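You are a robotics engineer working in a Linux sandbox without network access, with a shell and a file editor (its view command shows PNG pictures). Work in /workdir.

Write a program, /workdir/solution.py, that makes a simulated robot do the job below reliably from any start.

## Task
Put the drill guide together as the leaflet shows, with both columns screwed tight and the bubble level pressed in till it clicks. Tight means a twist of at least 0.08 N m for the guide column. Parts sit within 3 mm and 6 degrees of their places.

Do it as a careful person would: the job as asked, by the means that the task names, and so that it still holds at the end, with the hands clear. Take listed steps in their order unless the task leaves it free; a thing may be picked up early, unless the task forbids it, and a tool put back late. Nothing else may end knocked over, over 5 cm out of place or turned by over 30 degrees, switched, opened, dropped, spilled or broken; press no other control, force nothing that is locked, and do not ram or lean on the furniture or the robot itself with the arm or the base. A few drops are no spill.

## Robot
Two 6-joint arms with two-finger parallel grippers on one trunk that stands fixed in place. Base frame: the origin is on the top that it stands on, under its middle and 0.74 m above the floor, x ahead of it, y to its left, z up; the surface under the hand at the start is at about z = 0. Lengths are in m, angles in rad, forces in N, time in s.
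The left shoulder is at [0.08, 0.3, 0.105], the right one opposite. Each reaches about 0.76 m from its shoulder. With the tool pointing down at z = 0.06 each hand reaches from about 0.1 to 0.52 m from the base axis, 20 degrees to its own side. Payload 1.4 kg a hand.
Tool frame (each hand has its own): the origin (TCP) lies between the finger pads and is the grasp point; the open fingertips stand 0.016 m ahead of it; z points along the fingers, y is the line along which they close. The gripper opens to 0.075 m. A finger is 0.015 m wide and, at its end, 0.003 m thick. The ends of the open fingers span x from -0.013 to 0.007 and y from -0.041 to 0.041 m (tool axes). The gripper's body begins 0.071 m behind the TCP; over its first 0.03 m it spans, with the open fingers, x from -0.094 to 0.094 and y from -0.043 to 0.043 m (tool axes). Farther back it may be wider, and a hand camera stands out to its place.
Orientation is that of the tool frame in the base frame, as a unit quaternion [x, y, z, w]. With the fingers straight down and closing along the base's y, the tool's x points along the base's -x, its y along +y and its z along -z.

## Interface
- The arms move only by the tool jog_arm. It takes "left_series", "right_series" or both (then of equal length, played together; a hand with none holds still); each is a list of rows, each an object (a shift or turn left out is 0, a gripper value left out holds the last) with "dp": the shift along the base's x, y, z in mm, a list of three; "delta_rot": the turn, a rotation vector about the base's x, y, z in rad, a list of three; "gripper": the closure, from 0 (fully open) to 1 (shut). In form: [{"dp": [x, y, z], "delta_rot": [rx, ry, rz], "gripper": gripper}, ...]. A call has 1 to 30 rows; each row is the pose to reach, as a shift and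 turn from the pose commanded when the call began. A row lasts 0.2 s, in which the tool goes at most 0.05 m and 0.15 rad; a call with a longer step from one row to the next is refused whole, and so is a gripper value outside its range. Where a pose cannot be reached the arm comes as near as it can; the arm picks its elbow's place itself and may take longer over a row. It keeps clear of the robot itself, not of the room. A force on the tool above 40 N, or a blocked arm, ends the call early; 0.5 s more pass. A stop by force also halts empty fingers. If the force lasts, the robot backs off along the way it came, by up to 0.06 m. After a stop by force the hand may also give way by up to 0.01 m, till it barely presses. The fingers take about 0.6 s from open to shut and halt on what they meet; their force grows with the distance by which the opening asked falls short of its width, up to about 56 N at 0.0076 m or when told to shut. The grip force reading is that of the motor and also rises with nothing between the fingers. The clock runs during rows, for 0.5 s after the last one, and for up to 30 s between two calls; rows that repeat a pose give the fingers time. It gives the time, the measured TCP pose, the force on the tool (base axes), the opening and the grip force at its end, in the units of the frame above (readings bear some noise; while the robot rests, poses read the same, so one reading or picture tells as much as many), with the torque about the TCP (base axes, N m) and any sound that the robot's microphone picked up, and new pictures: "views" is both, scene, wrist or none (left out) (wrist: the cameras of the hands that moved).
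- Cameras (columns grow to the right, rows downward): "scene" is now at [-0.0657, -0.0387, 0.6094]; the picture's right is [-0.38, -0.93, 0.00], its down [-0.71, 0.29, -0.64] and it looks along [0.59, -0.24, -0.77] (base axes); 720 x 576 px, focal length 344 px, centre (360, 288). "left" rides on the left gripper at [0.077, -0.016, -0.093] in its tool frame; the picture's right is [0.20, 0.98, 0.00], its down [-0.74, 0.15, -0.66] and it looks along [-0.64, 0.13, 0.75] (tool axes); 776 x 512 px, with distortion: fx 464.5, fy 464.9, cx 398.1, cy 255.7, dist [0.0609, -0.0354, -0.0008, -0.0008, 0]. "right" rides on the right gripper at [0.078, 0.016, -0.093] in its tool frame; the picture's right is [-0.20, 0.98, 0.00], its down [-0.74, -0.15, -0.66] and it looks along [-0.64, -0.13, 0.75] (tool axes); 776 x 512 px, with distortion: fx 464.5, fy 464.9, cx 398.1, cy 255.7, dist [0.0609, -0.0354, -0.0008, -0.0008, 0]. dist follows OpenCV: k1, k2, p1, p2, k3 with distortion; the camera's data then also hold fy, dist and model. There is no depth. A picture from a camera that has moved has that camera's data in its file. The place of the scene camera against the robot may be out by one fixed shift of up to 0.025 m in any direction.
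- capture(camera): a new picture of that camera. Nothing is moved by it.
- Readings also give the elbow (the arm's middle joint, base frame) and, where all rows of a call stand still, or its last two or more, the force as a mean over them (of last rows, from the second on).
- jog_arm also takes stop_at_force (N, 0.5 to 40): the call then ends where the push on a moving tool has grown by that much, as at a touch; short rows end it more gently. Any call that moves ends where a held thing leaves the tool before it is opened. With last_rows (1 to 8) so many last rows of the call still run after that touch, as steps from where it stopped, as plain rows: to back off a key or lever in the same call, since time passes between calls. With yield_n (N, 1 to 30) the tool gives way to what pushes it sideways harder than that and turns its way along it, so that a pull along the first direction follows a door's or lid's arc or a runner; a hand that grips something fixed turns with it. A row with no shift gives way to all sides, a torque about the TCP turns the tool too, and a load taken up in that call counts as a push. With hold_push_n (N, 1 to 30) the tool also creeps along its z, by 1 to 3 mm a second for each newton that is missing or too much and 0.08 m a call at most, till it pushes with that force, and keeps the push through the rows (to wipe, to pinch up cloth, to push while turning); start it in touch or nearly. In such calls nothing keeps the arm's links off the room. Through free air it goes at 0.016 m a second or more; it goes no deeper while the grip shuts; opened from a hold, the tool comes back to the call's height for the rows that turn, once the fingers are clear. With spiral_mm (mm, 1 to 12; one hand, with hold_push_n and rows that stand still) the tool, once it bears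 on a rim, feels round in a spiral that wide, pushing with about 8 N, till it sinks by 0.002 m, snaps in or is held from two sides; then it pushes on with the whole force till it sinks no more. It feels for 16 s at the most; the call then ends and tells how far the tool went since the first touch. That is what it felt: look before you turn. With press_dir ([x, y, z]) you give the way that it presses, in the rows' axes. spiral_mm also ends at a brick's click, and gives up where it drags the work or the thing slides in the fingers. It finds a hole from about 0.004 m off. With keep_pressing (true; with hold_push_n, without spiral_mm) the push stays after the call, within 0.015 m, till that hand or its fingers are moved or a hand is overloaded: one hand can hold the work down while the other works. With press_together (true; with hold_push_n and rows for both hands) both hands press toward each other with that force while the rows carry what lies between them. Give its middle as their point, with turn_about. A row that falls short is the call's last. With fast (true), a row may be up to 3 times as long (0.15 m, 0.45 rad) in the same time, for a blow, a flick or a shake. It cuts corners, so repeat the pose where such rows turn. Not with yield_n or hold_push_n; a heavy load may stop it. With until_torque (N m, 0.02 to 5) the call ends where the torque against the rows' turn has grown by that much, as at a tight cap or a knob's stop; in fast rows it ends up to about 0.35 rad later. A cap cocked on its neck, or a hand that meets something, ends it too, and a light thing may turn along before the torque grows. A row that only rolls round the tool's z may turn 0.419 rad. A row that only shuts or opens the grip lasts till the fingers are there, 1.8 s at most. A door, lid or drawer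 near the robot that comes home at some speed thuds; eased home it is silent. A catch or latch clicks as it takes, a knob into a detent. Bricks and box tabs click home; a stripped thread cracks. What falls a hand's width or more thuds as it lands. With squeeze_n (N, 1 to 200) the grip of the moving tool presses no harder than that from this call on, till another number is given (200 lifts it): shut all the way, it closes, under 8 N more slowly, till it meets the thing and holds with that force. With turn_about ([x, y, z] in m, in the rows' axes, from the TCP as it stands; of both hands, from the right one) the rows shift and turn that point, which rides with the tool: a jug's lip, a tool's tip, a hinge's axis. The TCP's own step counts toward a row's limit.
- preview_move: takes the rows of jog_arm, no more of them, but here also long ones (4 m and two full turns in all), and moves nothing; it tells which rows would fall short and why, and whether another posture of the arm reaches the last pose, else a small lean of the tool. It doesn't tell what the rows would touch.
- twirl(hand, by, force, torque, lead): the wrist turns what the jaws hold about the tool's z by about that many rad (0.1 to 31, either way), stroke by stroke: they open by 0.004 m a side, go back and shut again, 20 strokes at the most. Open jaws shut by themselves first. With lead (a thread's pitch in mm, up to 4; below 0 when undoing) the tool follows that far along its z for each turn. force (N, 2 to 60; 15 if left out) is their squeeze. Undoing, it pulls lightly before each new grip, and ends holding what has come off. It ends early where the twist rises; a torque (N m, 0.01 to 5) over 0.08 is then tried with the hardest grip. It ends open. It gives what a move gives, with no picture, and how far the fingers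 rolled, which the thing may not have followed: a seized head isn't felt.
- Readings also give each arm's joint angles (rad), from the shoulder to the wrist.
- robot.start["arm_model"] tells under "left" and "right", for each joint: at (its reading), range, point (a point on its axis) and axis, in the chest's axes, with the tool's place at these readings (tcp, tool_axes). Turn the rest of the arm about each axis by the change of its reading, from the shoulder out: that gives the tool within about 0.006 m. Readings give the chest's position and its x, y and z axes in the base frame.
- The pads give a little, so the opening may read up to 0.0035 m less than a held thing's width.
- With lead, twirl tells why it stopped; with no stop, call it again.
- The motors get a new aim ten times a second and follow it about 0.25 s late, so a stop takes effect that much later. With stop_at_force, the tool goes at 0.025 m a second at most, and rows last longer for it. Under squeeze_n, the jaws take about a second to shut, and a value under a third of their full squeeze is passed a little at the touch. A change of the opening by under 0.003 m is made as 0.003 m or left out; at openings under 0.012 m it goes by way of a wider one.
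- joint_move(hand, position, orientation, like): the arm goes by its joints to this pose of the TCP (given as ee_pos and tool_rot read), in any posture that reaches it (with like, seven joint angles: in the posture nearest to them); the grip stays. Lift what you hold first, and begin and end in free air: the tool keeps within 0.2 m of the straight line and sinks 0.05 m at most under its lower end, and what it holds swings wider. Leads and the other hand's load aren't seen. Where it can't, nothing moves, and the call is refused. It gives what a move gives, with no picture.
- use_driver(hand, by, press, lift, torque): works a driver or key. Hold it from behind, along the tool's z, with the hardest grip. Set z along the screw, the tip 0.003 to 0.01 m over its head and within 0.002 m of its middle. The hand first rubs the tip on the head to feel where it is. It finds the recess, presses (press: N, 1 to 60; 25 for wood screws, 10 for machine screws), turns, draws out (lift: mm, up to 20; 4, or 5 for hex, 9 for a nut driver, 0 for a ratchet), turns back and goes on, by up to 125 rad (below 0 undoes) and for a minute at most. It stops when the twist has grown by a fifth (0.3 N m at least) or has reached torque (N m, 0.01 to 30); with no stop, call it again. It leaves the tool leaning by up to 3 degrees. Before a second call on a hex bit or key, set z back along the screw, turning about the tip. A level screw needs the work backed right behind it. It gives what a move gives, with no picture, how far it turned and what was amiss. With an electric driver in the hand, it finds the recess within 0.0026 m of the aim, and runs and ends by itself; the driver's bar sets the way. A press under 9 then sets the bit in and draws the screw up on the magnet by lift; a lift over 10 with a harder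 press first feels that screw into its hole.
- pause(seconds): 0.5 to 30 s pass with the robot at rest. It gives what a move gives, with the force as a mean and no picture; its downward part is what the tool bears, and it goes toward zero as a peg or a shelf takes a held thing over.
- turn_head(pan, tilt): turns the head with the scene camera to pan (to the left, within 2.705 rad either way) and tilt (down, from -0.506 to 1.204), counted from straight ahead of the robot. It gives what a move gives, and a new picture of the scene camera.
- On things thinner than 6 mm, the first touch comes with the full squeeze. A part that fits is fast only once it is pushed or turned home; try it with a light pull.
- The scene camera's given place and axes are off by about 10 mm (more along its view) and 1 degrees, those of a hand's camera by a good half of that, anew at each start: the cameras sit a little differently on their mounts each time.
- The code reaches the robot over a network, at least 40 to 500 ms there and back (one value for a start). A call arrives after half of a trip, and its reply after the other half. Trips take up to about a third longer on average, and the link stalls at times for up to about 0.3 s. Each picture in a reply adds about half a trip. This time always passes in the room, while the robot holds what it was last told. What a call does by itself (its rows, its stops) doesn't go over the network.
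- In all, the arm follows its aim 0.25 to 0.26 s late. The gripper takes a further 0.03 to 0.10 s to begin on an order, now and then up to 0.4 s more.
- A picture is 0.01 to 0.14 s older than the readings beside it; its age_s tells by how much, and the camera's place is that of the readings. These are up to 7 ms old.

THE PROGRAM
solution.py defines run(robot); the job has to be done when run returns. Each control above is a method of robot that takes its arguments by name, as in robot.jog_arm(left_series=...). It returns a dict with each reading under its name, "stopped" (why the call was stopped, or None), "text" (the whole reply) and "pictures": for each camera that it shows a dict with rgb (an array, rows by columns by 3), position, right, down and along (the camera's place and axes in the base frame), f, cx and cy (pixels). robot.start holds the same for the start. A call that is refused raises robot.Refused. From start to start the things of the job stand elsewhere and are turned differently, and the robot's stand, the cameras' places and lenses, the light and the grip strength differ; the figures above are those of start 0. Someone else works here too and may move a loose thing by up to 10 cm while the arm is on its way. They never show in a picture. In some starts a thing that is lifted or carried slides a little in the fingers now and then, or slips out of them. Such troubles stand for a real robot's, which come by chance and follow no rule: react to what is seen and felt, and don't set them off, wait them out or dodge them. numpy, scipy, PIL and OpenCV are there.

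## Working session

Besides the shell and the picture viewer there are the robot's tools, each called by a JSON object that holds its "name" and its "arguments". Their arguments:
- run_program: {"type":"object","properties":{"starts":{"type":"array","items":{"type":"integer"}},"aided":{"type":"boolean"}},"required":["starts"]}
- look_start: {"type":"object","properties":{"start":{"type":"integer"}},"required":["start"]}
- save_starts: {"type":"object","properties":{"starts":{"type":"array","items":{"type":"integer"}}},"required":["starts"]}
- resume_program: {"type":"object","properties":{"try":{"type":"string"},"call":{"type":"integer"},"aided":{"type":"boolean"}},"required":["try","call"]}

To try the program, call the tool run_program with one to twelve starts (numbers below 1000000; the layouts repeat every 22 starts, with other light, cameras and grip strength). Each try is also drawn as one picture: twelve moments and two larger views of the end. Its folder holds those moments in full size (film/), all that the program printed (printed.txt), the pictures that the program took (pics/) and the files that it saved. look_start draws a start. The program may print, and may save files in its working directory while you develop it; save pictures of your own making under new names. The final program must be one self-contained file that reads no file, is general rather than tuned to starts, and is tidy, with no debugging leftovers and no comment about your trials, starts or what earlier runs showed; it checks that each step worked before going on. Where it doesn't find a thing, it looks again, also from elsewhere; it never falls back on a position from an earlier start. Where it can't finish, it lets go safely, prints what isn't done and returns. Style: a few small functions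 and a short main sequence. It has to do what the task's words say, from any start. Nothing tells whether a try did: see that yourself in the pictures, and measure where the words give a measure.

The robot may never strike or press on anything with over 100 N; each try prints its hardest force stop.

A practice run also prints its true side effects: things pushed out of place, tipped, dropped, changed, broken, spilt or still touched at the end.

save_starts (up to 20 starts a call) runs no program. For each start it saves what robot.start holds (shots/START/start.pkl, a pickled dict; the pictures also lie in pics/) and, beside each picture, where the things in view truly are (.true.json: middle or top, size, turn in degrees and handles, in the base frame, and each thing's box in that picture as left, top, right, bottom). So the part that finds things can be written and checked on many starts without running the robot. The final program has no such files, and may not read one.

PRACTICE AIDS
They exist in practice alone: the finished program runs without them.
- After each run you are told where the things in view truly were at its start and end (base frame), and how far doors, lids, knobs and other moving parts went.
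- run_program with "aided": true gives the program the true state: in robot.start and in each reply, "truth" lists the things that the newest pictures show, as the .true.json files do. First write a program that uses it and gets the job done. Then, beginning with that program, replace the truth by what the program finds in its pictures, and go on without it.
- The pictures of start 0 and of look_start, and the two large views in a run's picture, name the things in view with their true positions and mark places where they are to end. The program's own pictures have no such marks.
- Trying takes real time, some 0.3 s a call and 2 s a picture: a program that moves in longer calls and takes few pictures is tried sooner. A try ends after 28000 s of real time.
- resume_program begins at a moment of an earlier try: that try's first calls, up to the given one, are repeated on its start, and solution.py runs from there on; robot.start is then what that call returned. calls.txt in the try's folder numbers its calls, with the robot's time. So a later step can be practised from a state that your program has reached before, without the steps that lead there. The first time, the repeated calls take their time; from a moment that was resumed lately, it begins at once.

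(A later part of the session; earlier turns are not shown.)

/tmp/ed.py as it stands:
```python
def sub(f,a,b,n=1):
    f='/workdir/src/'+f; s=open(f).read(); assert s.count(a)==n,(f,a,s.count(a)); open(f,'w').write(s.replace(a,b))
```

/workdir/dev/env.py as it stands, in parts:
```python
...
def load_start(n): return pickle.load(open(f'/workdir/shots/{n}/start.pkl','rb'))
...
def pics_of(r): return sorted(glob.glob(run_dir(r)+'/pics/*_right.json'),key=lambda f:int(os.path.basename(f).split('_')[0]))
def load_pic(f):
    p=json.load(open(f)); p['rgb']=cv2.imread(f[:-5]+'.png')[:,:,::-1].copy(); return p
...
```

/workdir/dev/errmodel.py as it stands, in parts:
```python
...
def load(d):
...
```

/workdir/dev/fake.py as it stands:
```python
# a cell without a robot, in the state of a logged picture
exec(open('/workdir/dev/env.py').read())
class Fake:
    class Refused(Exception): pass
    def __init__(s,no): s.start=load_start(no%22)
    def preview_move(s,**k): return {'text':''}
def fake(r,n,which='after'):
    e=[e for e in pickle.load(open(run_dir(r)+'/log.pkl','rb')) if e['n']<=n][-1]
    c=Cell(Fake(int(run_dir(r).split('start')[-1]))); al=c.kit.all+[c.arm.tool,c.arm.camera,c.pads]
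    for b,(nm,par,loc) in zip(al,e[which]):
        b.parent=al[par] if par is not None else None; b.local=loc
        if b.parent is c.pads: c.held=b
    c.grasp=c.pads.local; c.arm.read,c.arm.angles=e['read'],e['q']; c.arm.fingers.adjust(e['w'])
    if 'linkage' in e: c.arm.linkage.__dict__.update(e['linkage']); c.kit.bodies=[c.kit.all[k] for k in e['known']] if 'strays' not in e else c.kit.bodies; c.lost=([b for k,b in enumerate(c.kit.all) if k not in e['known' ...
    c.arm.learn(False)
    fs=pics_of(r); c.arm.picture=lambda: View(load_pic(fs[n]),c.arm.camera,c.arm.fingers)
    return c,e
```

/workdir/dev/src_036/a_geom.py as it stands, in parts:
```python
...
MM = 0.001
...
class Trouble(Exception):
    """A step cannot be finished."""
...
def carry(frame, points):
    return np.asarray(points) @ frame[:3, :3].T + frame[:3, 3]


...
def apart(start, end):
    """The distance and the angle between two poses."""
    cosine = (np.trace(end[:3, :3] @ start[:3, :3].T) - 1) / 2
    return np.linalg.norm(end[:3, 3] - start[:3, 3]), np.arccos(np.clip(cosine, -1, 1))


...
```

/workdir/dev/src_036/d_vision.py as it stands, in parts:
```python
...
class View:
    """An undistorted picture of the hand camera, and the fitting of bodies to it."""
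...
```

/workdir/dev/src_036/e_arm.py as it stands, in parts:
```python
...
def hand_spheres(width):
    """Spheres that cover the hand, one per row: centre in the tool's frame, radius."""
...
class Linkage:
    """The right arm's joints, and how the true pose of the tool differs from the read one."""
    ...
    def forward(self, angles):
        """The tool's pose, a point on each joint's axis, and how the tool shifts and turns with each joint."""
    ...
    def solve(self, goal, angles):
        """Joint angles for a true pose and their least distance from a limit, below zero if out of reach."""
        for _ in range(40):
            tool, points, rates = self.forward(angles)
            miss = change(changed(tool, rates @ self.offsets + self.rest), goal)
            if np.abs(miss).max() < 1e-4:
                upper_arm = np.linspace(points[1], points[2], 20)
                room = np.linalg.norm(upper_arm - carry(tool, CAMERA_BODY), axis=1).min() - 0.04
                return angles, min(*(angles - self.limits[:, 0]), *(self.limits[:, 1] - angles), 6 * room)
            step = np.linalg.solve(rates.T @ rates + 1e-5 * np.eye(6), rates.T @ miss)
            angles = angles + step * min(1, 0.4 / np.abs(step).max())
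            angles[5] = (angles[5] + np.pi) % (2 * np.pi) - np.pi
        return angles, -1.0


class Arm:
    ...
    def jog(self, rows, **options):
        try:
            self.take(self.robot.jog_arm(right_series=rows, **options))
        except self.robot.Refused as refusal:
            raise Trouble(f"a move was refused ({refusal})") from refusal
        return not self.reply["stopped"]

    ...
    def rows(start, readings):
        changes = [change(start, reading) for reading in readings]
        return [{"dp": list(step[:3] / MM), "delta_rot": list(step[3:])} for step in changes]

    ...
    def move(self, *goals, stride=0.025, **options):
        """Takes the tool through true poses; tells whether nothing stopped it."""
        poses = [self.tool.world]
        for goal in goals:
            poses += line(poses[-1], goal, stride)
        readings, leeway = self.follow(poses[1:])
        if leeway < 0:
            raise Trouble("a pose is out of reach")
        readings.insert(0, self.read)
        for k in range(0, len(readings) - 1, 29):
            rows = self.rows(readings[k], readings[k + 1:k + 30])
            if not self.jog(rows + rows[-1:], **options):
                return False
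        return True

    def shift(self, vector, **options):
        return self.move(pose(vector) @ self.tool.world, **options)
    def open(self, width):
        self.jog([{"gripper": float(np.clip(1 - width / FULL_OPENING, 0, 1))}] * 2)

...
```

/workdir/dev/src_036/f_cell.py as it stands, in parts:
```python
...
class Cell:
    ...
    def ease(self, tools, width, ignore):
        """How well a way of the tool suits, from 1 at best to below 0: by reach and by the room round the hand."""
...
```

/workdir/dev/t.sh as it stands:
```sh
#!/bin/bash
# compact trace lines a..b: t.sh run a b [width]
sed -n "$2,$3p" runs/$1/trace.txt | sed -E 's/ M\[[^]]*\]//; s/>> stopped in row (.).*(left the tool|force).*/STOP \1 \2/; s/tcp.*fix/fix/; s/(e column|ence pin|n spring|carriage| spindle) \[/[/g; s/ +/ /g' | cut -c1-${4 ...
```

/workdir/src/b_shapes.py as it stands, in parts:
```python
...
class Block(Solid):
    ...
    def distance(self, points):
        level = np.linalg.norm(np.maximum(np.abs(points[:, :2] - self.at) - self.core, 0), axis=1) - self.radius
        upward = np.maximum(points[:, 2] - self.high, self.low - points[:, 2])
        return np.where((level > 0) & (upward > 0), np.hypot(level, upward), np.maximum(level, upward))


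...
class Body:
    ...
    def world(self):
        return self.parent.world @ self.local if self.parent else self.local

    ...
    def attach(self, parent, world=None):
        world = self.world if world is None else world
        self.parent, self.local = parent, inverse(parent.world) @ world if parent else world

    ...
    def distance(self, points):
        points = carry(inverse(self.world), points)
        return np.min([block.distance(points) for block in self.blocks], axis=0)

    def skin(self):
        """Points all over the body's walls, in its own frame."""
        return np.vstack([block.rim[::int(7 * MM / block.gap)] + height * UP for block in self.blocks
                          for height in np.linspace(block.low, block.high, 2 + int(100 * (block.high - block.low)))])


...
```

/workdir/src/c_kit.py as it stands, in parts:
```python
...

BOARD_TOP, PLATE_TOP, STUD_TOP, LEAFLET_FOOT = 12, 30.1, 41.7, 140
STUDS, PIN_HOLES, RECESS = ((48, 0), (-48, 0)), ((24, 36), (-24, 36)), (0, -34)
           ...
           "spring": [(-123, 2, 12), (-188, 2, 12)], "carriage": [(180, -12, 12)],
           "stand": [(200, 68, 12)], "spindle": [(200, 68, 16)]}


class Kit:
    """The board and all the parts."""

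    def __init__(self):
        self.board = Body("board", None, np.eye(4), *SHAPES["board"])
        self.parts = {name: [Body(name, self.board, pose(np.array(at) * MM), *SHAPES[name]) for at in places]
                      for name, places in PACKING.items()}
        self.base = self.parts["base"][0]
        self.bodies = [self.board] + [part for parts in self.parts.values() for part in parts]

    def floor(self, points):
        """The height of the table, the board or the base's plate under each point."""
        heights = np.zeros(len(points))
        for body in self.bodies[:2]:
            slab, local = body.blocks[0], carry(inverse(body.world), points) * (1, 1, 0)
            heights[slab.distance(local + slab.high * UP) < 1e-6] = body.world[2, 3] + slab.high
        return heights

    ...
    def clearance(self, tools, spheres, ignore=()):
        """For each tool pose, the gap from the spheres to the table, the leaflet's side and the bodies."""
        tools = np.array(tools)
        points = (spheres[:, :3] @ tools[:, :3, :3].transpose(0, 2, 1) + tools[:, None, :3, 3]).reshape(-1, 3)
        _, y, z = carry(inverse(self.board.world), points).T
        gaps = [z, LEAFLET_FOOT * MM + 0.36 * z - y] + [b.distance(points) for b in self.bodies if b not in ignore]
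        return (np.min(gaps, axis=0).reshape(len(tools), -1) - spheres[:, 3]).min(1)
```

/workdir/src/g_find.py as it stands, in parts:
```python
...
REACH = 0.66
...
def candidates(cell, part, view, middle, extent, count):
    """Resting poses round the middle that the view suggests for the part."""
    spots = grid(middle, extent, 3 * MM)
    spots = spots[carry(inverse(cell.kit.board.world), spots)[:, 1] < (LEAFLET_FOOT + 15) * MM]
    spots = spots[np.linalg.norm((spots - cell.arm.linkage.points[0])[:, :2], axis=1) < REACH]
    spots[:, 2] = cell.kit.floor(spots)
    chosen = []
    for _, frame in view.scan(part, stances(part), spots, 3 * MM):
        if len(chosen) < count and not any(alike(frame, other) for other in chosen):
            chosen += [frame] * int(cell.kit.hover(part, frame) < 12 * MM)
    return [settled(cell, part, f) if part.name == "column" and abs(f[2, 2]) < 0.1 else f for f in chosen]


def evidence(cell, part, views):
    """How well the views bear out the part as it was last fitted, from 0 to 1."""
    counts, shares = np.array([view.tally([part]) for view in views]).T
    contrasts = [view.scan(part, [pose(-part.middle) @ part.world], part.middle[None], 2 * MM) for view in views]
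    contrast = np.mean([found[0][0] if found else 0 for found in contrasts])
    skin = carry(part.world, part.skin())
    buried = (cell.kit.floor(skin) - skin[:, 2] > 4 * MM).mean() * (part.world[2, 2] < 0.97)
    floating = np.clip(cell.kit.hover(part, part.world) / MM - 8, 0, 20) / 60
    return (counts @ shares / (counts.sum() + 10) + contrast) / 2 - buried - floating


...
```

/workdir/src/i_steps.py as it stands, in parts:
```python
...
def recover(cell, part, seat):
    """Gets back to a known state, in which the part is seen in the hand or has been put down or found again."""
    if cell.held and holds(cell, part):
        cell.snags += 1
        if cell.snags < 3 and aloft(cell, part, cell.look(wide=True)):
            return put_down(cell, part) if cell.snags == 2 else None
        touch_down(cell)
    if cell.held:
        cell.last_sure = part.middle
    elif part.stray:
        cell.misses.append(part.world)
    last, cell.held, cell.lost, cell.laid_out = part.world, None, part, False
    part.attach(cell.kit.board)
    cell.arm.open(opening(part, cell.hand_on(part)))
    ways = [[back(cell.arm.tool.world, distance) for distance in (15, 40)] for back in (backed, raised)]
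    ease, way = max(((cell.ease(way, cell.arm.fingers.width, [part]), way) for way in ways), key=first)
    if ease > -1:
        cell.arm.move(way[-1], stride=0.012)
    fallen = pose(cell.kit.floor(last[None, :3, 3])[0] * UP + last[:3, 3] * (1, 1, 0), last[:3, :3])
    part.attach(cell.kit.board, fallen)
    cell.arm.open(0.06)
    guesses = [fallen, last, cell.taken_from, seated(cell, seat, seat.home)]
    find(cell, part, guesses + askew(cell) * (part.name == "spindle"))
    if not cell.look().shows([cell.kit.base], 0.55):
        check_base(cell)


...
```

```bash
cd /workdir; cat > /tmp/g5.py <<'E'
exec(open('/workdir/dev/fake.py').read())
import glob
L=Linkage(load_start(114%22)); (FT,FP),(HT,HP),FQ,HQ=pickle.load(open('/tmp/g4.pkl','rb'))
out=pickle.load(open('/tmp/g1.pkl','rb')); B=[L.forward(q)[:2] for d,c,h,q,T,w in out if h]
N=[L.forward(e['q'])[:2] for f in sorted(glob.glob('runs/032*/log.pkl'))[:6] for e in pickle.load(open(f,'rb'))]
from scipy.spatial.distance import cdist
def room(T,p,S,rt,rb,ru):
    body=np.r_[np.linspace((0,0,0,rt),(0,0,0.3,rt),10),np.linspace((*p[0][:2],0,rb),(*p[1],rb),4),np.linspace((*p[1],ru),(*p[2],ru),16)]
    return (cdist(carry(T,S[:,:3]),body[:,:3])-S[:,3:]-body[:,3]).min()
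for w in (0.075,0.04):
  S=hand_spheres(w)
  for rt,rb,ru in ((0.04,0.046,0.024),(0.05,0.046,0.026),(0.05,0.042,0.026),(0.06,0.044,0.028)):
    f=lambda X:np.array([room(T,p,S,rt,rb,ru) for T,p in X])*1000
    h,fr,b,n=f(zip(HT,HP)),f(zip(FT,FP)),f(B),f(N)
    print(w,len(S),rt,rb,ru,'hits missed',(h>0).mean().round(3),np.percentile(h,[90,95,99]).round(),'free refused',(fr<0).mean().round(3),'logged',np.percentile(b,[25,50,75,90,100]).round(),'nominal',np.sort(n)[:40:5].round())
E
python3 /tmp/g5.py; head -20 src/a_geom.py
```

```text
0.075 212 0.04 0.046 0.024 hits missed 0.176 [ 2. 10. 33.] free refused 0.16 logged [-19.  -6.  -1.   1.  22.] nominal [ 7. 17. 21. 23. 31. 32. 35. 37.]
0.075 212 0.05 0.046 0.026 hits missed 0.16 [ 2.  8. 33.] free refused 0.198 logged [-29.  -6.  -2.  -1.  22.] nominal [ 7. 17. 21. 23. 31. 32. 35. 37.]
0.075 212 0.05 0.042 0.026 hits missed 0.279 [ 6. 11. 37.] free refused 0.192 logged [-29.  -2.  -1.   1.  26.] nominal [11. 21. 25. 27. 35. 36. 39. 41.]
0.075 212 0.06 0.044 0.028 hits missed 0.228 [ 3.  9. 35.] free refused 0.235 logged [-39.  -4.  -3.  -1.  24.] nominal [ 9. 19. 23. 25. 33. 34. 37. 39.]
0.04 212 0.04 0.046 0.024 hits missed 0.303 [15. 18. 40.] free refused 0.144 logged [-13.  -6.  -1.   1.  23.] nominal [ 7. 17. 22. 24. 31. 34. 36. 38.]
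0.04 212 0.05 0.046 0.026 hits missed 0.265 [14. 18. 38.] free refused 0.177 logged [-23.  -6.  -2.  -1.  23.] nominal [ 7. 17. 22. 24. 31. 34. 36. 38.]
0.04 212 0.05 0.042 0.026 hits missed 0.303 [18. 22. 42.] free refused 0.171 logged [-23.  -2.  -1.   1.  27.] nominal [11. 21. 26. 28. 35. 38. 40. 42.]
0.04 212 0.06 0.044 0.028 hits missed 0.251 [16. 19. 38.] free refused 0.212 logged [-33.  -4.  -3.  -1.  25.] nominal [ 9. 19. 24. 26. 33. 36. 38. 40.]
"""Puts the drill guide together with the right arm, guided by its hand camera.

Each picture is matched with a model of the kit, edge by edge. That gives the true pose of the
hand, of the parts and of the part in the fingers, so every move is aimed by what is seen.
"""
from collections import namedtuple
from contextlib import suppress

import cv2
import numpy as np
from scipy.ndimage import gaussian_filter1d
from scipy.spatial import ConvexHull
from scipy.spatial.transform import Rotation

MM = 0.001
DEG = np.pi / 180
UP = np.array([0.0, 0.0, 1.0])


class Trouble(Exception):
```

```bash
cd /workdir; dev/t.sh 037_start112 315 452 150 | grep -v "^ \[\|route" | cut -c1-140 | grep -v "^ pic" | head -40; echo; dev/t.sh 037_start104 954 1092 150 | grep -v "^ \[\|route" | cut -c1-140 | grep -v "^ pic" | head -40; cat dev/x1.py
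```

```text
 > DROP mid[254. -78. 167.] t1 dir-131 w 0.5
== recover column [48 0]
== find column
 > polish 0.41 mid[295. -79. 94.] t18 dir-145
 > polish 0.48 mid[ 229. -136. 81.] t4 dir-62
 > polish 0.45 mid[251. -76. 43.] t1 dir-41
 > polish 0.58 mid[23. 2. 14.] t97 dir171
 > polish 0.33 mid[433. -79. 101.] t2 dir69
 > polish 0.47 mid[253. -77. 75.] t4 dir-60
 > polish 0.53 mid[ 524. -435. 76.] t15 dir15
 > found mid[23. 2. 14.] t97 dir171 TRUE [180. -77. 87.] y0.0 t0 | [254. -77. 87.] y4.0 t0 cpu 558
== check_base
 > best_grasp none
 !! best_pinch the hand has no room at the column
== recover column [48 0]
== find column
 > polish 0.77 mid[253. -77. 86.] t0 dir-52
 > found mid[253. -77. 86.] t0 dir-52 TRUE [178. -77. 87.] y0.0 t0 | [253. -76. 87.] y-6.0 t0 cpu 48
== check_base

 > DROP mid[180. -59. 165.] t0 dir-133 w 0.0
== recover column [-48 0]
== find column
 > polish 0.59 mid[31. 31. 8.] t92 dir170
 > polish 0.46 mid[ 124. -115. 18.] t87 dir43
 > polish 0.44 mid[ 115. -128. 21.] t87 dir45
 > polish 0.37 mid[397. -62. 70.] t72 dir151
 > polish 0.35 mid[ 474. -389. 80.] t16 dir-102
 > polish 0.42 mid[445. -87. 77.] t12 dir-172
 > polish 0.52 mid[ 540. -466. 73.] t17 dir16
 > found mid[31. 31. 8.] t92 dir170 TRUE [ 130. -138. 16.] y-44.0 t96 | [ 452. -115. 117.] y172.0 t0 cpu 398
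== check_base
 > best_grasp none
 !! best_pinch the hand has no room at the column
== recover column [-48 0]
== find column
 > polish 0.36 mid[ 230. -132. 43.] t75 dir-178
 > polish 0.67 mid[ 127. -117. 16.] t84 dir48
 > found mid[ 127. -117. 16.] t96 dir-132 TRUE [ 130. -138. 16.] y-44.0 t96 | [ 452. -115. 117.] y172.0 t0 cpu 93
== check_base
TAG=['']; CELL=[None]
_look=Cell.look
def look(s,wide=False,doubts=(),tag=''):
    CELL[0]=s; b=state(s.arm,s.kit); g=s.grasp; v=_look(s,wide,doubts); record(v,s.arm,s.kit,tag or TAG[0],b)
    if s.held: say('     held',np.round(foot(s,s.held),1),'t',tilt(s.held.world),'SLID' if g is not s.grasp else '',tr(s.arm.robot,s.held.name))
    for p in doubts:
        if p is not s.held: say('     ',p.name,fmt(inverse(s.kit.base.world)@p.world),tr(s.arm.robot,p.name))
    return v
Cell.look=look
_refit=View.refit
def refit(v,b,m,*a):
    l=m.local; h=v.tally(b); r=_refit(v,b,m,*a)
    if r: say('     REFIT',m.name,np.round(change(l,m.local)/doubt(1,1,1,1),1),np.round(h,2),np.round(v.tally(b),2))
    return r
View.refit=refit
def tr(robot,*names):
    t=getattr(robot,'truth',None) or []
    if isinstance(t,dict): t=t.get('things',[])
    return ' | '.join(f"{x['name'][-8:]} {np.round(np.array(x['centre'])*1000,1)} y{x['yaw']} t{x.get('tilt')}" for x in t if any(' '+n in x['name'] for n in names))
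def tilt(T): return round(np.arccos(np.clip(T[2,2],-1,1))/DEG)
def axis(p,T): return f"mid{np.round(carry(T,p.size[1]/2*UP)*1000)} t{tilt(T)} dir{round(np.arctan2(T[1,2],T[0,2])/DEG) if p.name!='carriage' else round(heading(T)/DEG)}"
def _wrap(name):
    f=globals()[name]
    def g(*a,**k):
        t=time.process_time(); quiet=name in('best_grasp','best_pinch','best_turn','best_rest','polish')
        if not quiet: say('==',name,*[x.name if isinstance(x,Body) else np.round(x.at) for x in a[1:3] if isinstance(x,(Body,Seat))]); TAG[0]=name
        try: r=f(*a,**k)
        except Trouble as e:
            if not hasattr(e,'told'): say('   !!',name,e); e.told=1
            raise
        if name in('best_grasp','best_pinch'):
            if r is None: say('   >',name,'none')
            else: T=a[1].world@r[1][2]; say('   >',name,'at',r[0].point[2],'az',round(np.arctan2(-T[0,1],T[1,1])/DEG),'lean',round(np.arccos(-r[1][2][2,2])/DEG),'tool tilt',180-tilt(T),'cpu',round(time.process_time()-t,1))
        if name=='best_turn' and TAG[0] in('lift','carry_over'): say('      yaw',np.round(r[0],2),np.round(heading(pose(turn=r[1].turn))/DEG))
        if name=='best_rest' and TAG[0]=='put_down' and r[1]: say('   > rest',np.round(r[0],2),axis(a[1],seated(a[0],r[1],r[1].rest)))
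        if name=='polish': say('   > polish',np.round(r[0],2),axis(a[1],r[1]))
        if name=='find': say('   > found',axis(a[1],a[1].world),'TRUE',tr(a[0].arm.robot,a[1].name),'cpu',round(time.process_time()-t))
        return r
    globals()[name]=g
for _n in ('pick','lift','carry_over','insert','gauge','let_go','leave_seated','fit_level','fit_column','best_grasp','best_pinch','best_rest','best_turn','find','polish','put_down','recover','touch_down','check_base','retire'): _wrap(_n)
_route=Cell.route
def route(s,goal):
    t=time.process_time(); r=_route(s,goal); say('   route',[np.round(p[:3,3]*1000) for p in r],'cpu',round(time.process_time()-t,1)); return r
Cell.route=route
def restore(robot,no,run,pic):
    now=robot.start; st=pickle.load(open(f'/workdir/shots/{no}/start.pkl','rb')); robot.start=st
    c=Cell(robot); CELL[0]=c; e=[e for e in pickle.load(open(f'/workdir/runs/{run}/log.pkl','rb')) if e['n']<=pic][-1]
    al=c.kit.all+[c.arm.tool,c.arm.camera,c.pads]
    for b,(n,par,loc) in zip(al,e['after']):
        b.parent=al[par] if par is not None else None; b.local=loc
        if b.parent is c.pads: c.held=b
    c.grasp=c.pads.local.copy(); [setattr(c.kit.all[k],'stray',True) for k in e.get('strays',[])]; c.arm.linkage.__dict__.update(e['linkage'])
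    c.arm.take(now); NPIC[0]=pic
    return c
```

```bash
cd /workdir; dev/t.sh 037_start112 315 345 150 | grep "^ pic\|polish" | cut -c1-120; dev/t.sh 037_start104 954 990 150 | grep "^ pic\|polish" | cut -c1-120; cat /tmp/v2.py; cat src/d_vision.py
```

```text
 pic77 find fix[0.2 0.2 0.3] boar89/0.72 base276/0.76 bush72/1.00 pin54/1.00 pin40/1.00 leve68/0.99 colu154/0.94 spri101
 pic78 find fix[-1.5 -0.8 -0.9] boar161/0.78 base266/0.80 bush72/1.00 pin55/1.00 pin52/0.96 leve69/0.74 colu142/0.95 spr
 pic79 find fix[0.5 1.2 0.8] boar71/0.62 base147/0.93 bush72/1.00 pin54/0.96 pin52/1.00 leve66/0.98 colu194/0.92 spri32/
 > polish 0.41 mid[295. -79. 94.] t18 dir-145
 pic80 find fix[ 0.4 -0.5 0. ] boar82/0.72 base220/0.81 bush72/1.00 pin55/1.00 pin52/1.00 leve68/0.90 colu102/0.99 spri1
 pic81 find fix[-1.2 -0.3 -1. ] boar222/0.84 base257/0.73 bush72/0.96 pin54/0.61 pin53/0.21 leve68/0.72 colu151/0.97 spr
 pic82 find fix[ 0.7 0.1 -0.1] boar106/0.75 base290/0.76 bush72/1.00 pin52/1.00 pin52/1.00 leve68/0.74 colu191/0.96 spri
 > polish 0.48 mid[ 229. -136. 81.] t4 dir-62
 pic83 find fix[ 0.1 -0.5 3.1] boar40/0.97 base216/0.91 bush72/0.97 pin54/1.00 pin52/1.00 leve68/0.91 colu125/0.94 spri1
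 pic219 find fix[0.4 0.4 1.7] boar93/0.77 base137/0.79 bush55/1.00 pin55/0.98 pin54/1.00 spri104/0.93 spri90/0.99
 pic220 find fix[-4. -2. -3.1] boar191/0.68 base120/0.86 bush62/0.85 pin41/1.00 pin54/0.83 colu80/0.96 spri59/0.80 spri1
 pic221 find fix[ 0.2 0.2 -0.3] boar187/0.68 base110/0.87 bush46/0.80 pin41/0.98 pin54/0.81 colu11/1.00 spri26/1.00 spri
 > polish 0.59 mid[31. 31. 8.] t92 dir170
 pic222 find fix[ 0.2 -0.1 0.1] boar187/0.69 base110/0.87 bush46/0.80 pin41/0.98 pin54/0.83 colu11/1.00 spri26/1.00 spri
 pic223 find fix[3. 1.4 2. ] boar127/0.79 base101/0.77 pin55/0.93 spri28/0.86
 pic224 find fix[-0.3 -0.3 0. ] boar98/0.64 spri47/1.00 spri104/0.99
 pic225 find fix[0.3 0.3 0.7] boar265/0.80 base96/0.80 bush28/1.00 pin22/1.00 spri77/0.75 spri104/0.97
 pic226 find fix[-0.3 -0.7 -0.3] boar171/0.70 base38/0.84 spri85/0.95 spri104/1.00
 > polish 0.46 mid[ 124. -115. 18.] t87 dir43
 pic227 find fix[ 0. -0. 0.8] boar283/0.76 base21/0.81 spri104/0.91
import sys,cv2,numpy as np,glob,os
# raw pictures (turned 180) : v2.py run n n n
run=sys.argv[1]; fs=sorted(glob.glob(f'/workdir/runs/{run}/pics/*_right.json'),key=lambda f:int(os.path.basename(f).split('_')[0])); ims=[]
for n in sys.argv[2:]:
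    im=cv2.imread(fs[int(n)][:-5]+'.png')[::-1,::-1].copy(); im=(255*(im/255.)**0.75).astype(np.uint8); cv2.putText(im,n,(5,25),0,0.8,(0,255,255),2); ims.append(im)
if len(ims)%2: ims.append(ims[0]*0)
cv2.imwrite('/tmp/m.png',np.vstack([np.hstack(ims[i:i+2]) for i in range(0,len(ims),2)]))
# ---------------------------------------------------------------- seeing

WIDE, FINE = (24, 16), (10, 7, 4, 3, 2)


def sample(image, pixels):
    pixels = pixels.astype(np.float32)
    return cv2.remap(image, pixels[..., 0], pixels[..., 1], cv2.INTER_LINEAR, borderMode=cv2.BORDER_REPLICATE)


def doubt(tilt, yaw, across, height):
    """How far a pose may be off in its parent's axes, given in degrees and mm."""
    return np.array([across * MM, across * MM, height * MM, tilt * DEG, tilt * DEG, yaw * DEG]) + 1e-7


class View:
    """An undistorted picture of the hand camera, and the fitting of bodies to it."""

    def __init__(self, picture, camera, fingers):
        self.camera, self.fingers = camera, fingers
        self.focal = np.array([picture["f"], picture.get("fy", picture["f"])])
        self.centre = np.array([picture["cx"], picture["cy"]])
        lens = np.array([[self.focal[0], 0, self.centre[0]], [0, self.focal[1], self.centre[1]], [0, 0, 1]])
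        bend = np.array(picture.get("dist", np.zeros(5)))
        rgb = cv2.undistort(picture["rgb"], lens, bend)
        self.rgb = cv2.GaussianBlur(rgb.astype(np.float32), (0, 0), 0.7)
        self.frame = (cv2.undistort(np.full(rgb.shape[:2], 255, np.uint8), lens, bend) == 255).astype(np.uint8)
        self.frame = cv2.erode(self.frame, np.ones((9, 9)), borderValue=0)
        self.frame[-50:] = 0
        self.clear = self.frame * (1 - self.finger_mask())
        self.support = {}

    def project(self, points):
        return np.clip(points[..., :2] / np.maximum(points[..., 2:], MM) * self.focal + self.centre, -5000, 5000)

    def finger_mask(self):
        mask = np.zeros_like(self.frame)
        for hull in self.fingers.hulls():
            pixels = self.project(carry(inverse(self.camera.local), hull))
            cv2.fillConvexPoly(mask, cv2.convexHull(np.int32(np.round(pixels))), 1)
        return cv2.dilate(mask, np.ones((7, 7)))

    def outline(self, body, others):
        """The body's edge samples that are in sight."""
        eye = self.camera.world[:3, 3]
        rows = body.edges(carry(inverse(body.world), eye))
        if not len(rows):
            return rows
        points = carry(inverse(self.camera.world) @ body.world, rows[:, :3])
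        between_fingers = self.fingers.parent in body.chain() and body.name in ("fingers", "column")
        free = sample(self.frame if between_fingers else self.clear, self.project(points)[None])[0]
        rows = rows[(points[:, 2] > 0.02) & (free > 0)]
        for other in others + [self.fingers] * between_fingers:
            if other is not body and len(rows):
                margin = -0.7 * MM if other.name in ("board", "base") else 0.7 * MM
                rows = rows[~other.hides(eye, carry(body.world, rows[:, :3]), margin)]
        return rows

    def pixels(self, body, rows):
        """Where edge samples lie in the picture, their outward normals, and pixels per metre along them."""
        to_camera = inverse(self.camera.world) @ body.world
        pixels, ahead, outside = (self.project(carry(to_camera, rows[:, :3] + 1e-4 * step))
                                  for step in (0, rows[:, 3:6], rows[:, 6:9]))
        normals = unit((ahead - pixels)[:, ::-1] * (1, -1))
        normals *= np.where(((outside - pixels) * normals).sum(1) < 0, -1, 1)[:, None]
        return pixels, normals, np.linalg.norm(ahead - pixels, axis=1) * 1e4

    def match(self, body, rows, reach):
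        """The nearest fitting edge across each sample: its pixel, the normal and a weight."""
        pixels, normals, scale = self.pixels(body, rows)
        offsets = np.arange(-reach - 2, reach + 2.1, 0.5)
        cut = pixels[:, None] + normals[:, None] * offsets[None, :, None]
        along = normals[:, None, ::-1] * (1, -1)
        if rows[:, 12].any():
            pitch = (rows[:, 12] * scale)[:, None, None]
            profile = np.min([sample(self.rgb, cut + k * pitch * along) for k in np.linspace(-0.5, 0.5, 9)], axis=0)
        else:
            profile = np.mean([sample(self.rgb, cut + k * along) for k in (-1.5, 0, 1.5)], axis=0)
        rise, offsets = profile[:, 2:] - profile[:, :-2], offsets[1:-1]
        tinted = np.maximum(np.einsum("ijk,ik->ij", rise, rows[:, 9:12]), 0)
        gleam = gaussian_filter1d(rise.mean(2, keepdims=True), 5, axis=1, mode="nearest")
        slope = np.where(rows[:, 9:12].any(1)[:, None], tinted, 1.5 * np.linalg.norm(rise - gleam, axis=2))
        peaks = (slope[:, 1:-1] >= slope[:, :-2]) & (slope[:, 1:-1] > slope[:, 2:])
        best = (slope[:, 1:-1] * peaks * np.exp(-0.5 * (offsets[1:-1] / reach) ** 2)).argmax(1) + 1
        index = np.arange(len(rows))
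        before, top, after = (slope[index, best + k] for k in (-1, 0, 1))
        offset = offsets[best] + np.clip(0.25 * (before - after) / np.minimum(before - 2 * top + after, -1e-6), -1, 1)
        contrast = top * peaks[index, best - 1] / np.maximum(profile[index, best + 1].mean(1) + 20, 110)
        return pixels + normals * offset[:, None], normals, np.clip((contrast - 0.02) / 0.08, 0, 1)

    def misfit(self, body, rows, found, normals, movers):
        """Each sample's distance from its edge in pixels, and how it changes as the movers move."""
        points = carry(body.world, rows[:, :3])
        seen = carry(inverse(self.camera.world), points)
        error = ((self.project(seen) - found) * normals).sum(1)
        pull = normals * self.focal / seen[:, 2:]
        pull = np.c_[pull, -(pull * seen[:, :2]).sum(1) / seen[:, 2]] @ self.camera.world[:3, :3].T
        rates = np.zeros((len(rows), 6 * len(movers)))
        for k, mover in enumerate(movers):
            sign = (mover in body.chain()) - (mover in self.camera.chain())
            if sign:
                axes, levers = mover.world[:3, :3] @ mover.local[:3, :3].T, points - mover.world[:3, 3]
                rates[:, 6 * k:6 * k + 6] = sign * np.c_[pull @ axes, np.cross(levers, pull) @ axes]
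        return error, rates

    def fit(self, bodies, doubts, reaches, others, also=()):
        """Moves the doubted bodies till the edges of the bodies lie on those of this picture and any others."""
        movers, views = list(doubts), (self, *also)
        start = [mover.local for mover in movers]
        prior = np.concatenate([doubts[mover] for mover in movers]) ** -2
        shift = np.zeros(len(prior))
        for reach in reaches:
            outlines = [(view, body, view.outline(body, others)) for view in views for body in bodies]
            matches = [(view, body, rows, *view.match(body, rows, reach)) for view, body, rows in outlines if len(rows)]
            spread = max(0.6, reach / 4)
            for _ in range(4):
                stiffness, push = np.diag(prior), prior * shift
                for view, body, rows, found, normals, weight in matches:
                    error, rates = view.misfit(body, rows, found, normals, movers)
                    weight = weight / (spread ** 2 + error ** 2) / (1 + (error / spread / 3) ** 2) / 3
                    stiffness = stiffness + rates.T @ (rates * weight[:, None])
                    push = push + rates.T @ (error * weight)
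                shift = shift - np.linalg.solve(stiffness, push)
                for mover, local, step in zip(movers, start, shift.reshape(-1, 6)):
                    mover.local = changed(local, step)
        for view, body, _ in outlines:
            view.support[body] = 0, 0.0
        for view, body, rows, found, normals, weight in matches:
            hits = (np.abs(view.misfit(body, rows, found, normals, [])[0]) < 1.2) & (weight > 0.1)
            view.support[body] = len(rows), hits.mean()

    def tally(self, bodies):
        """How many of the bodies' samples were in sight in the last fit, and the share that lay on edges."""
        counts, shares = np.array([self.support.get(body, (0, 0.0)) for body in bodies]).T
        return counts.sum(), counts @ shares / max(counts.sum(), 1)

    def shows(self, bodies, share, count=15):
        return (np.array(self.tally(bodies)) >= (count, share)).all()

    def merit(self, bodies):
        count, share = self.tally(bodies)
        return count * (share - 0.7)

    def refit(self, bodies, mover, wide, shifts, others, count, share=0.62, slider=None):
        """Fits afresh with the mover or the slider shifted in each way, and keeps a fit that is clearly better."""
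        slider = slider or mover
        old = best = self.merit(bodies) + 0.1 * self.tally(bodies)[0], mover.local, slider.local, dict(self.support)
        for shift in shifts:
            mover.local, slider.local = old[1], pose(shift) @ old[2]
            self.fit(bodies, {mover: wide}, WIDE + FINE, others)
            if self.merit(bodies) > best[0] and self.shows(bodies, share, count):
                best = self.merit(bodies), mover.local, slider.local, dict(self.support)
        _, mover.local, slider.local, self.support = best
        return best is not old

    def keep(self, known):
        """Makes the view stay true when the hand moves on, and blanks out what the known bodies explain."""
        self.camera, mask = Body("camera", None, self.camera.world), np.zeros_like(self.clear)
        for body in known:
            for block in body.blocks * (body.name not in ("board", "base")):
                corners = np.r_[block.rim + block.low * UP, block.rim + block.high * UP]
                corners = carry(inverse(self.camera.world) @ body.world, corners)
                if corners[:, 2].min() > 0.02:
                    cv2.fillConvexPoly(mask, cv2.convexHull(np.int32(self.project(corners))), 1)
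            rows = self.outline(body, known)
            pixels, normals, scale = self.pixels(body, rows)
            for pixel, along in zip(pixels, normals[:, ::-1] * (1, -1) * scale[:, None] * body.blocks[0].gap / 2):
                cv2.line(mask, *(np.int32(pixel + side * along) for side in (1, -1)), 1)
        self.clear = self.clear * (1 - cv2.dilate(mask, np.ones((5, 5))))

    def scan(self, body, frames, spots, step):
        """The body in each stance on the spots where its outline parts the colours well, with scores, best first."""
        shade = cv2.GaussianBlur(np.log(self.rgb + 12), (0, 0), 1.5)
        eye, to_camera = self.camera.world[:3, 3], inverse(self.camera.world)
        spots = spots[(np.abs(self.project(carry(to_camera, spots)) - self.centre) < 1.2 * self.centre).all(1)]
        tiles, found = np.round(spots[:, :2] / 0.04), []
        for tile in np.unique(tiles, axis=0):
            near = spots[(tiles == tile).all(1)]
            for stance in frames:
                rows = body.edges(carry(inverse(stance), eye - near.mean(0)))
                rows = rows[rows[:, 9:12].any(1) | (body.name in ("column", "spindle"))]
                rows = rows[::max(1, len(rows) // 50)]
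                points, along = carry(stance, rows[:, :3]), rows[:, 3:6] @ stance[:3, :3].T
                across = unit(np.cross(along, points + near.mean(0) - eye))
                across *= np.sign((across * (rows[:, 6:9] @ stance[:3, :3].T)).sum(1))[:, None]
                inside, outside = (self.project(carry(to_camera, points + side * step * across + near[:, None]))
                                   for side in (-0.8, 0.8))
                seen = np.prod([sample(self.clear, at) for at in (inside, outside, (inside + outside) / 2)], axis=0)
                contrast = sample(shade, outside) - sample(shade, inside)
                untinted = 2.5 * contrast.std(2) + 0.4 * np.abs(contrast.mean(2))
                gain = np.where(rows[:, 9:12].any(1), (contrast * rows[:, 9:12]).sum(2), untinted)
                score = (np.clip(gain / 0.35, -0.5, 1) * seen).sum(1) / (0.6 * seen.sum(1) + 0.4 * len(rows))
                found.append((score.max(), pose(near[score.argmax()]) @ stance))
        return sorted(found, key=first, reverse=True)
```

```bash
cd /workdir; python3 /tmp/v2.py 037_start112 77 78; cp /tmp/m.png /tmp/m1.png; python3 /tmp/v2.py 037_start104 219 220 225 226; python3 -c "
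import cv2,numpy as np
a=np.vstack([cv2.imread('/tmp/m1.png'),cv2.imread('/tmp/m.png')]); cv2.imwrite('/tmp/m.png',cv2.resize(a,None,fx=.75,fy=.75,interpolation=cv2.INTER_AREA))"
```

```text
(no output)
```

View /tmp/m.png

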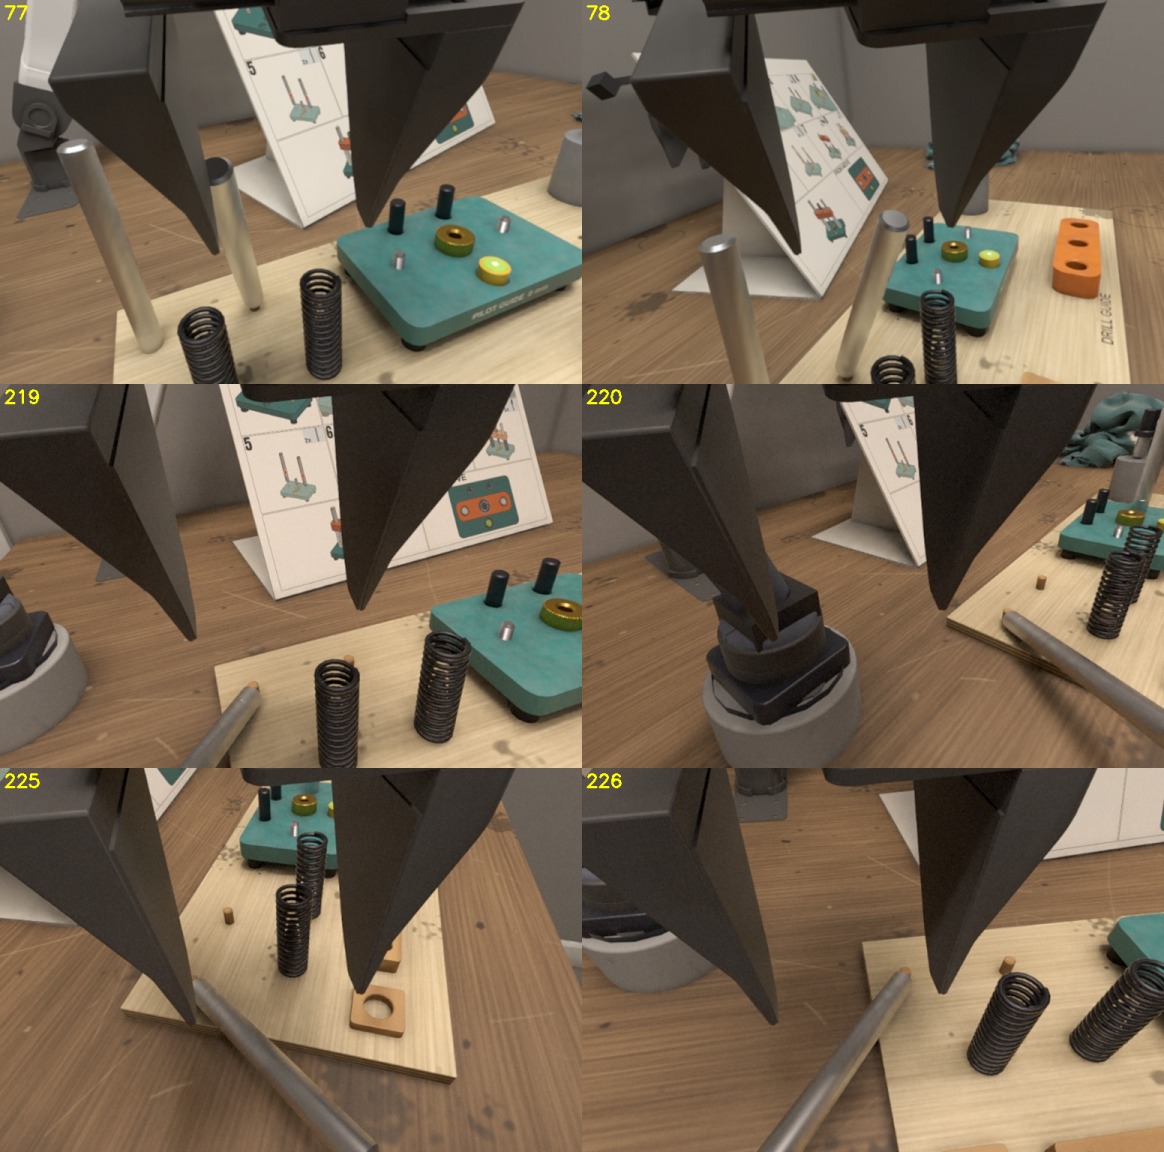

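```bash
cd /workdir; cp -r src dev/src_037; cat /tmp/ed.py; python3 - <<'E'
exec(open('/tmp/ed.py').read())
sub('src/c_kit.py','''           "stand": [(200, 68, 12)], "spindle": [(200, 68, 16)]}

''','''           "stand": [(200, 68, 12)], "spindle": [(200, 68, 16)]}

# The robot's trunk and the right arm's pedestal, as posts with round tops: x, y, height, radius.
POSTS = np.array([(0, 0, 600, 50), (72, -300, 105, 44)]) * MM


def off_posts(points):
    """Each point's distance from the nearer of the robot's posts."""
    offsets = np.maximum(points[:, None] - POSTS[:, :3], (-np.inf, -np.inf, 0))
    return (np.linalg.norm(offsets, axis=2) - POSTS[:, 3]).min(1)

''')
sub('src/c_kit.py','''the gap from the spheres to the table, the leaflet's side and the bodies."""''','''the gap from the spheres to the table, the leaflet's side, the robot and the kit."""''')
sub('src/c_kit.py','''        gaps = [z, LEAFLET_FOOT * MM + 0.36 * z - y] + [b.distance(points) for b in self.bodies if b not in ignore]
''','''        gaps = [z, LEAFLET_FOOT * MM + 0.36 * z - y, off_posts(points)]
        gaps += [body.distance(points) for body in self.bodies if body not in ignore]
''')
sub('src/g_find.py','''    spots = spots[np.linalg.norm((spots - cell.arm.linkage.points[0])[:, :2], axis=1) < REACH]
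''','''    spots = spots[(np.linalg.norm(spots[:, :2] - POSTS[1, :2], axis=1) < REACH) & (off_posts(spots) > 0)]
''')
sub('src/g_find.py','''    buried = (cell.kit.floor(skin) - skin[:, 2] > 4 * MM).mean() * (part.world[2, 2] < 0.97)
''','''    depths = np.maximum((cell.kit.floor(skin) - skin[:, 2]) * (part.world[2, 2] < 0.97), -off_posts(skin))
''')
sub('src/g_find.py','''/ 2 - buried - floating''','''/ 2 - (depths > 4 * MM).mean() - floating''')
sub('src/e_arm.py','''axis=1).min() - 0.04
''','''axis=1).min() - 0.048
''')
sub('src/e_arm.py','''            rows = self.rows(readings[k], readings[k + 1:k + 30])
            if not self.jog(rows + rows[-1:], **options):
                return False
''','''            rows = self.rows(readings[k], readings[k + 1:k + 30])
            if not self.jog(rows + rows[-1:], **options):
                return False
            if "out of reach" in self.reply["text"] and apart(self.read, readings[k + len(rows)])[0] > 5 * MM:
                raise Trouble("the arm fell short of a pose")
''')
sub('src/i_steps.py','''    if ease > -1:
        cell.arm.move(way[-1], stride=0.012)
''','''    if ease > -1:
        with suppress(Trouble):
            cell.arm.move(way[-1], stride=0.012)
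''')
E
awk 'length>120 {print FILENAME": "FNR}' src/*.py; grep -n "^REACH" src/g_find.py; ls /tmp/k*.py /tmp/f*.py | tr '\n' ' '; cat /tmp/f7.py
```

```text
def sub(f,a,b,n=1):
    f='/workdir/src/'+f; s=open(f).read(); assert s.count(a)==n,(f,a,s.count(a)); open(f,'w').write(s.replace(a,b))
8:REACH = 0.66
/tmp/f1.py /tmp/f2.py /tmp/f3.py /tmp/f4.py /tmp/f5.py /tmp/f6.py /tmp/f7.py /tmp/f8.py /tmp/k1.py /tmp/k10.py /tmp/k2.py /tmp/k3.py /tmp/k4.py /tmp/k5.py /tmp/k6.py /tmp/k7.py /tmp/k8.py /tmp/k9.py exec(open('/tmp/f1.py').read())
import time
# hole test on the logged face-on views
for j,(r,ns,k,W,l) in enumerate(pickle.load(open('/tmp/colcases.pkl','rb'))):
    c,vs=views_of(r,ns[-1:],None); p=c.kit.parts['column'][k]; p.attach(None,W); glance=lambda *a: vs[0]
    print(j,'flip' if tell_ends(c,p)[:3,2]@W[:3,2]<0 else 'keep',end='; ')
print()
def whole(r,n0,ns,point=None,extra=False):
    t=time.time(); c,vs=views_of(r,(n0,)+ns,None); p=c.lost; g=[p.world]*0+askew(c)*extra
    m=[match(c,p,s,vs[:1]) for s in g+candidates(c,p,vs[0],np.array(point)*MM,0.2,8 if not extra else 0)] if not extra else [match(c,p,s,vs[:1]) for s in g]
    s,f=max(m,key=first); p.attach(c.kit.board,f); print(r,n0,round(s,2),axis(p,f),end=' -> ')
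    st=[x for v in vs[1:] for x in candidates(c,p,v,p.middle,0.04,4)] if not extra else []
    s,f=polish(c,p,[f]+g+st,vs[1:]); print(round(s,2),axis(p,f),round(time.time()-t)); return c,p,f
whole('036_start102',145,(146,147),(215,-160,20)); whole('036_start102',168,(169,170),(215,-160,20))
whole('036_start101',130,(131,132),(120,-130,20)); whole('036_start101',311,(312,313),(400,-30,20)); whole('036_start104',81,(82,83),(215,-160,20)); whole('036_start101',78,(79,80),(265,-46,20)); whole('036_start106',111,(112,113),(179,-97,20))
c,p,f=whole('036_start105',221,(222,223),(600,-60,20),True)
p.attach(c.kit.board,standard(p,f)); c.lost=None; p.stray=True; g=best_grasp(c,p,Seat((0,0),124,33,33)); print(g and (g[0].point,np.round((p.world@g[1][2])[:3,2],2)))
if not g: g=best_pinch(c,p); print('pinch',g[0].point,np.round((p.world@g[1][2])[:3,2],2))Traceback (most recent call last):
  File "<stdin>", line 2, in <module>
  File "<string>", line 2, in sub
FileNotFoundError: [Errno 2] No such file or directory: '/workdir/src/src/c_kit.py'
```

```bash
cd /workdir; python3 - <<'E'
exec(open('/tmp/ed.py').read())
sub('c_kit.py','''           "stand": [(200, 68, 12)], "spindle": [(200, 68, 16)]}

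''','''           "stand": [(200, 68, 12)], "spindle": [(200, 68, 16)]}

# The robot's trunk and the right arm's pedestal, as posts with round tops: x, y, height, radius.
POSTS = np.array([(0, 0, 600, 50), (72, -300, 105, 44)]) * MM


def off_posts(points):
    """Each point's distance from the nearer of the robot's posts."""
    offsets = np.maximum(points[:, None] - POSTS[:, :3], (-np.inf, -np.inf, 0))
    return (np.linalg.norm(offsets, axis=2) - POSTS[:, 3]).min(1)

''')
sub('c_kit.py','''the gap from the spheres to the table, the leaflet's side and the bodies."""''','''the gap from the spheres to the table, the leaflet's side, the robot and the kit."""''')
sub('c_kit.py','''        gaps = [z, LEAFLET_FOOT * MM + 0.36 * z - y] + [b.distance(points) for b in self.bodies if b not in ignore]
''','''        gaps = [z, LEAFLET_FOOT * MM + 0.36 * z - y, off_posts(points)]
        gaps += [body.distance(points) for body in self.bodies if body not in ignore]
''')
sub('g_find.py','''    spots = spots[np.linalg.norm((spots - cell.arm.linkage.points[0])[:, :2], axis=1) < REACH]
''','''    spots = spots[(np.linalg.norm(spots[:, :2] - POSTS[1, :2], axis=1) < REACH) & (off_posts(spots) > 0)]
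''')
sub('g_find.py','''    buried = (cell.kit.floor(skin) - skin[:, 2] > 4 * MM).mean() * (part.world[2, 2] < 0.97)
''','''    depths = np.maximum((cell.kit.floor(skin) - skin[:, 2]) * (part.world[2, 2] < 0.97), -off_posts(skin))
''')
sub('g_find.py','''/ 2 - buried - floating''','''/ 2 - (depths > 4 * MM).mean() - floating''')
sub('g_find.py','REACH = 0.66','REACH = 0.65')
sub('e_arm.py','''axis=1).min() - 0.04
''','''axis=1).min() - 0.048
''')
sub('e_arm.py','''            rows = self.rows(readings[k], readings[k + 1:k + 30])
            if not self.jog(rows + rows[-1:], **options):
                return False
''','''            rows = self.rows(readings[k], readings[k + 1:k + 30])
            if not self.jog(rows + rows[-1:], **options):
                return False
            if "out of reach" in self.reply["text"] and apart(self.read, readings[k + len(rows)])[0] > 5 * MM:
                raise Trouble("the arm fell short of a pose")
''')
sub('i_steps.py','''    if ease > -1:
        cell.arm.move(way[-1], stride=0.012)
''','''    if ease > -1:
        with suppress(Trouble):
            cell.arm.move(way[-1], stride=0.012)
''')
E
awk 'length>120 {print FILENAME": "FNR}' src/*.py
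cat > /tmp/g6.py <<'E'
# nominal grasp choices, old against new, from logged states
import sys,glob,pickle
def world(src):
    g={}; t=open('/workdir/dev/env.py').read().replace('/workdir/src/','/workdir/'+src+'/'); exec(t,g)
    exec(open('/workdir/dev/fake.py').read().split('\n',2)[2].replace("fs=pics_of(r); c.arm.picture=lambda: View(load_pic(fs[n]),c.arm.camera,c.arm.fingers)","pass"),g); return g
W=[world('dev/src_036'),world('src')]; import numpy as np
for d in sorted(glob.glob('/workdir/runs/032*')):
    r=d.split('/')[-1]; out=[]
    for g in W:
        c,e=g['fake'](r,5); row=[]
        for name,step,*a in g['steps'](c)[1:]:
            p=a[0]
            if p.name not in('bushing','pin','column','spring'): continue
            seat=a[1] if p.name!='column' else g['Seat'](a[1],g['STUD_TOP'],36,36)
            grip,way=g['best_grasp'](c,p,seat); T=p.world@way
            row.append((round(np.arctan2(T[2][1,2],T[2][0,2])/g['DEG']),round(np.arccos(-T[2][2,2])/g['DEG']),round(c.ease(list(T),g['opening'](p,way[2]),[p]),2)))
            p.attach(c.kit.base,g['seated'](c,seat,seat.home if p.name!='column' else 30))
        out.append(row)
    print(r,[f'{k}:{a}->{b}' for k,(a,b) in enumerate(zip(*out)) if a!=b])
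E
time python3 /tmp/g6.py 2>&1 | sed 's/np.float64//g'
```

```text
032_start52 []
032_start53 []
032_start54 []
032_start55 ['0:(71, 5, (0.93))->(81, 12, 1)']
032_start56 ['0:(80, 12, 1)->(80, 12, (0.95))']
032_start57 []
032_start58 ['0:(74, 5, (0.92))->(84, 12, 1)', '4:(74, 22, 1)->(84, 22, 1)', '6:(74, 45, 1)->(84, 45, 1)']
032_start59 ['0:(83, 12, 1)->(3, 5, 1)']
032_start60 ['6:(75, 45, 1)->(85, 45, 1)']
032_start61 ['0:(80, 12, 1)->(140, 5, 1)']
032_start67 []
032_start71 ['0:(80, 12, 1)->(140, 5, 1)']
real	4m18.025s
user	4m17.287s
sys	0m0.175s
```

```bash
cd /workdir; python3 - <<'E'
exec(open('/tmp/ed.py').read())
sub('e_arm.py','6 * room)','8 * room)'); sub('c_kit.py','(72, -300, 105, 44)','(72, -300, 105, 42)')
E
(time python3 /tmp/g6.py 2>&1 | sed 's/np.float64//g') > /tmp/g6.out 2>&1 &
cd /workdir; grep -n "pic" runs/037_start112/trace.txt | sed -n '/^76[0-9]\|^77[0-9]/p' | cut -c1-60; grep -n "pic" runs/037_start114/trace.txt | sed -n '/^34[0-9]\|^38[0-9]\|^47[0-9]\|^55[0-9]/p' | cut -c1-60; wait; cat /tmp/g6.out
```

```text
761:  pic184 find tcp[ 549.9 -240.8  179.7] off[-2.5 -4.   1
763:  pic185 find tcp[ 550.2 -241.3  179.5] off[-2.2 -4.5  0
767:  pic186 check_base tcp[ 407.  -188.4  148.4] off[-2.  -
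340:  pic82 find tcp[ 127.6 -183.6  119.2] off[-0.9 -4.5 -0.
342:  pic83 find tcp[ 127.5 -183.6  119. ] off[-1.  -4.5 -1.
380:  pic89 find tcp[ 126.1 -181.9  120.8] off[-0.8 -4.3 -1.
382:  pic90 find tcp[ 126.1 -181.9  120.7] off[-0.8 -4.3 -1.
470:  pic110 find tcp[ 154.4 -233.   120.5] off[ 1.2 -3.2 -0
479:== pick column
551:  pic128 find tcp[ 173.7 -336.9  119.5] off[ 5.7 -2.2 -1
553:  pic129 find tcp[ 173.6 -337.6  120.5] off[ 5.6 -2.9 -0
558:== pick column
032_start52 ['6:(82, 45, 1)->(72, 45, 1)']
032_start53 []
032_start54 []
032_start55 ['0:(71, 5, (0.93))->(71, 5, (0.99))']
032_start56 []
032_start57 []
032_start58 ['0:(74, 5, (0.92))->(74, 5, (0.98))']
032_start59 []
032_start60 []
032_start61 []
032_start67 []
032_start71 []

real	4m18.943s
user	4m18.570s
sys	0m0.150s
```

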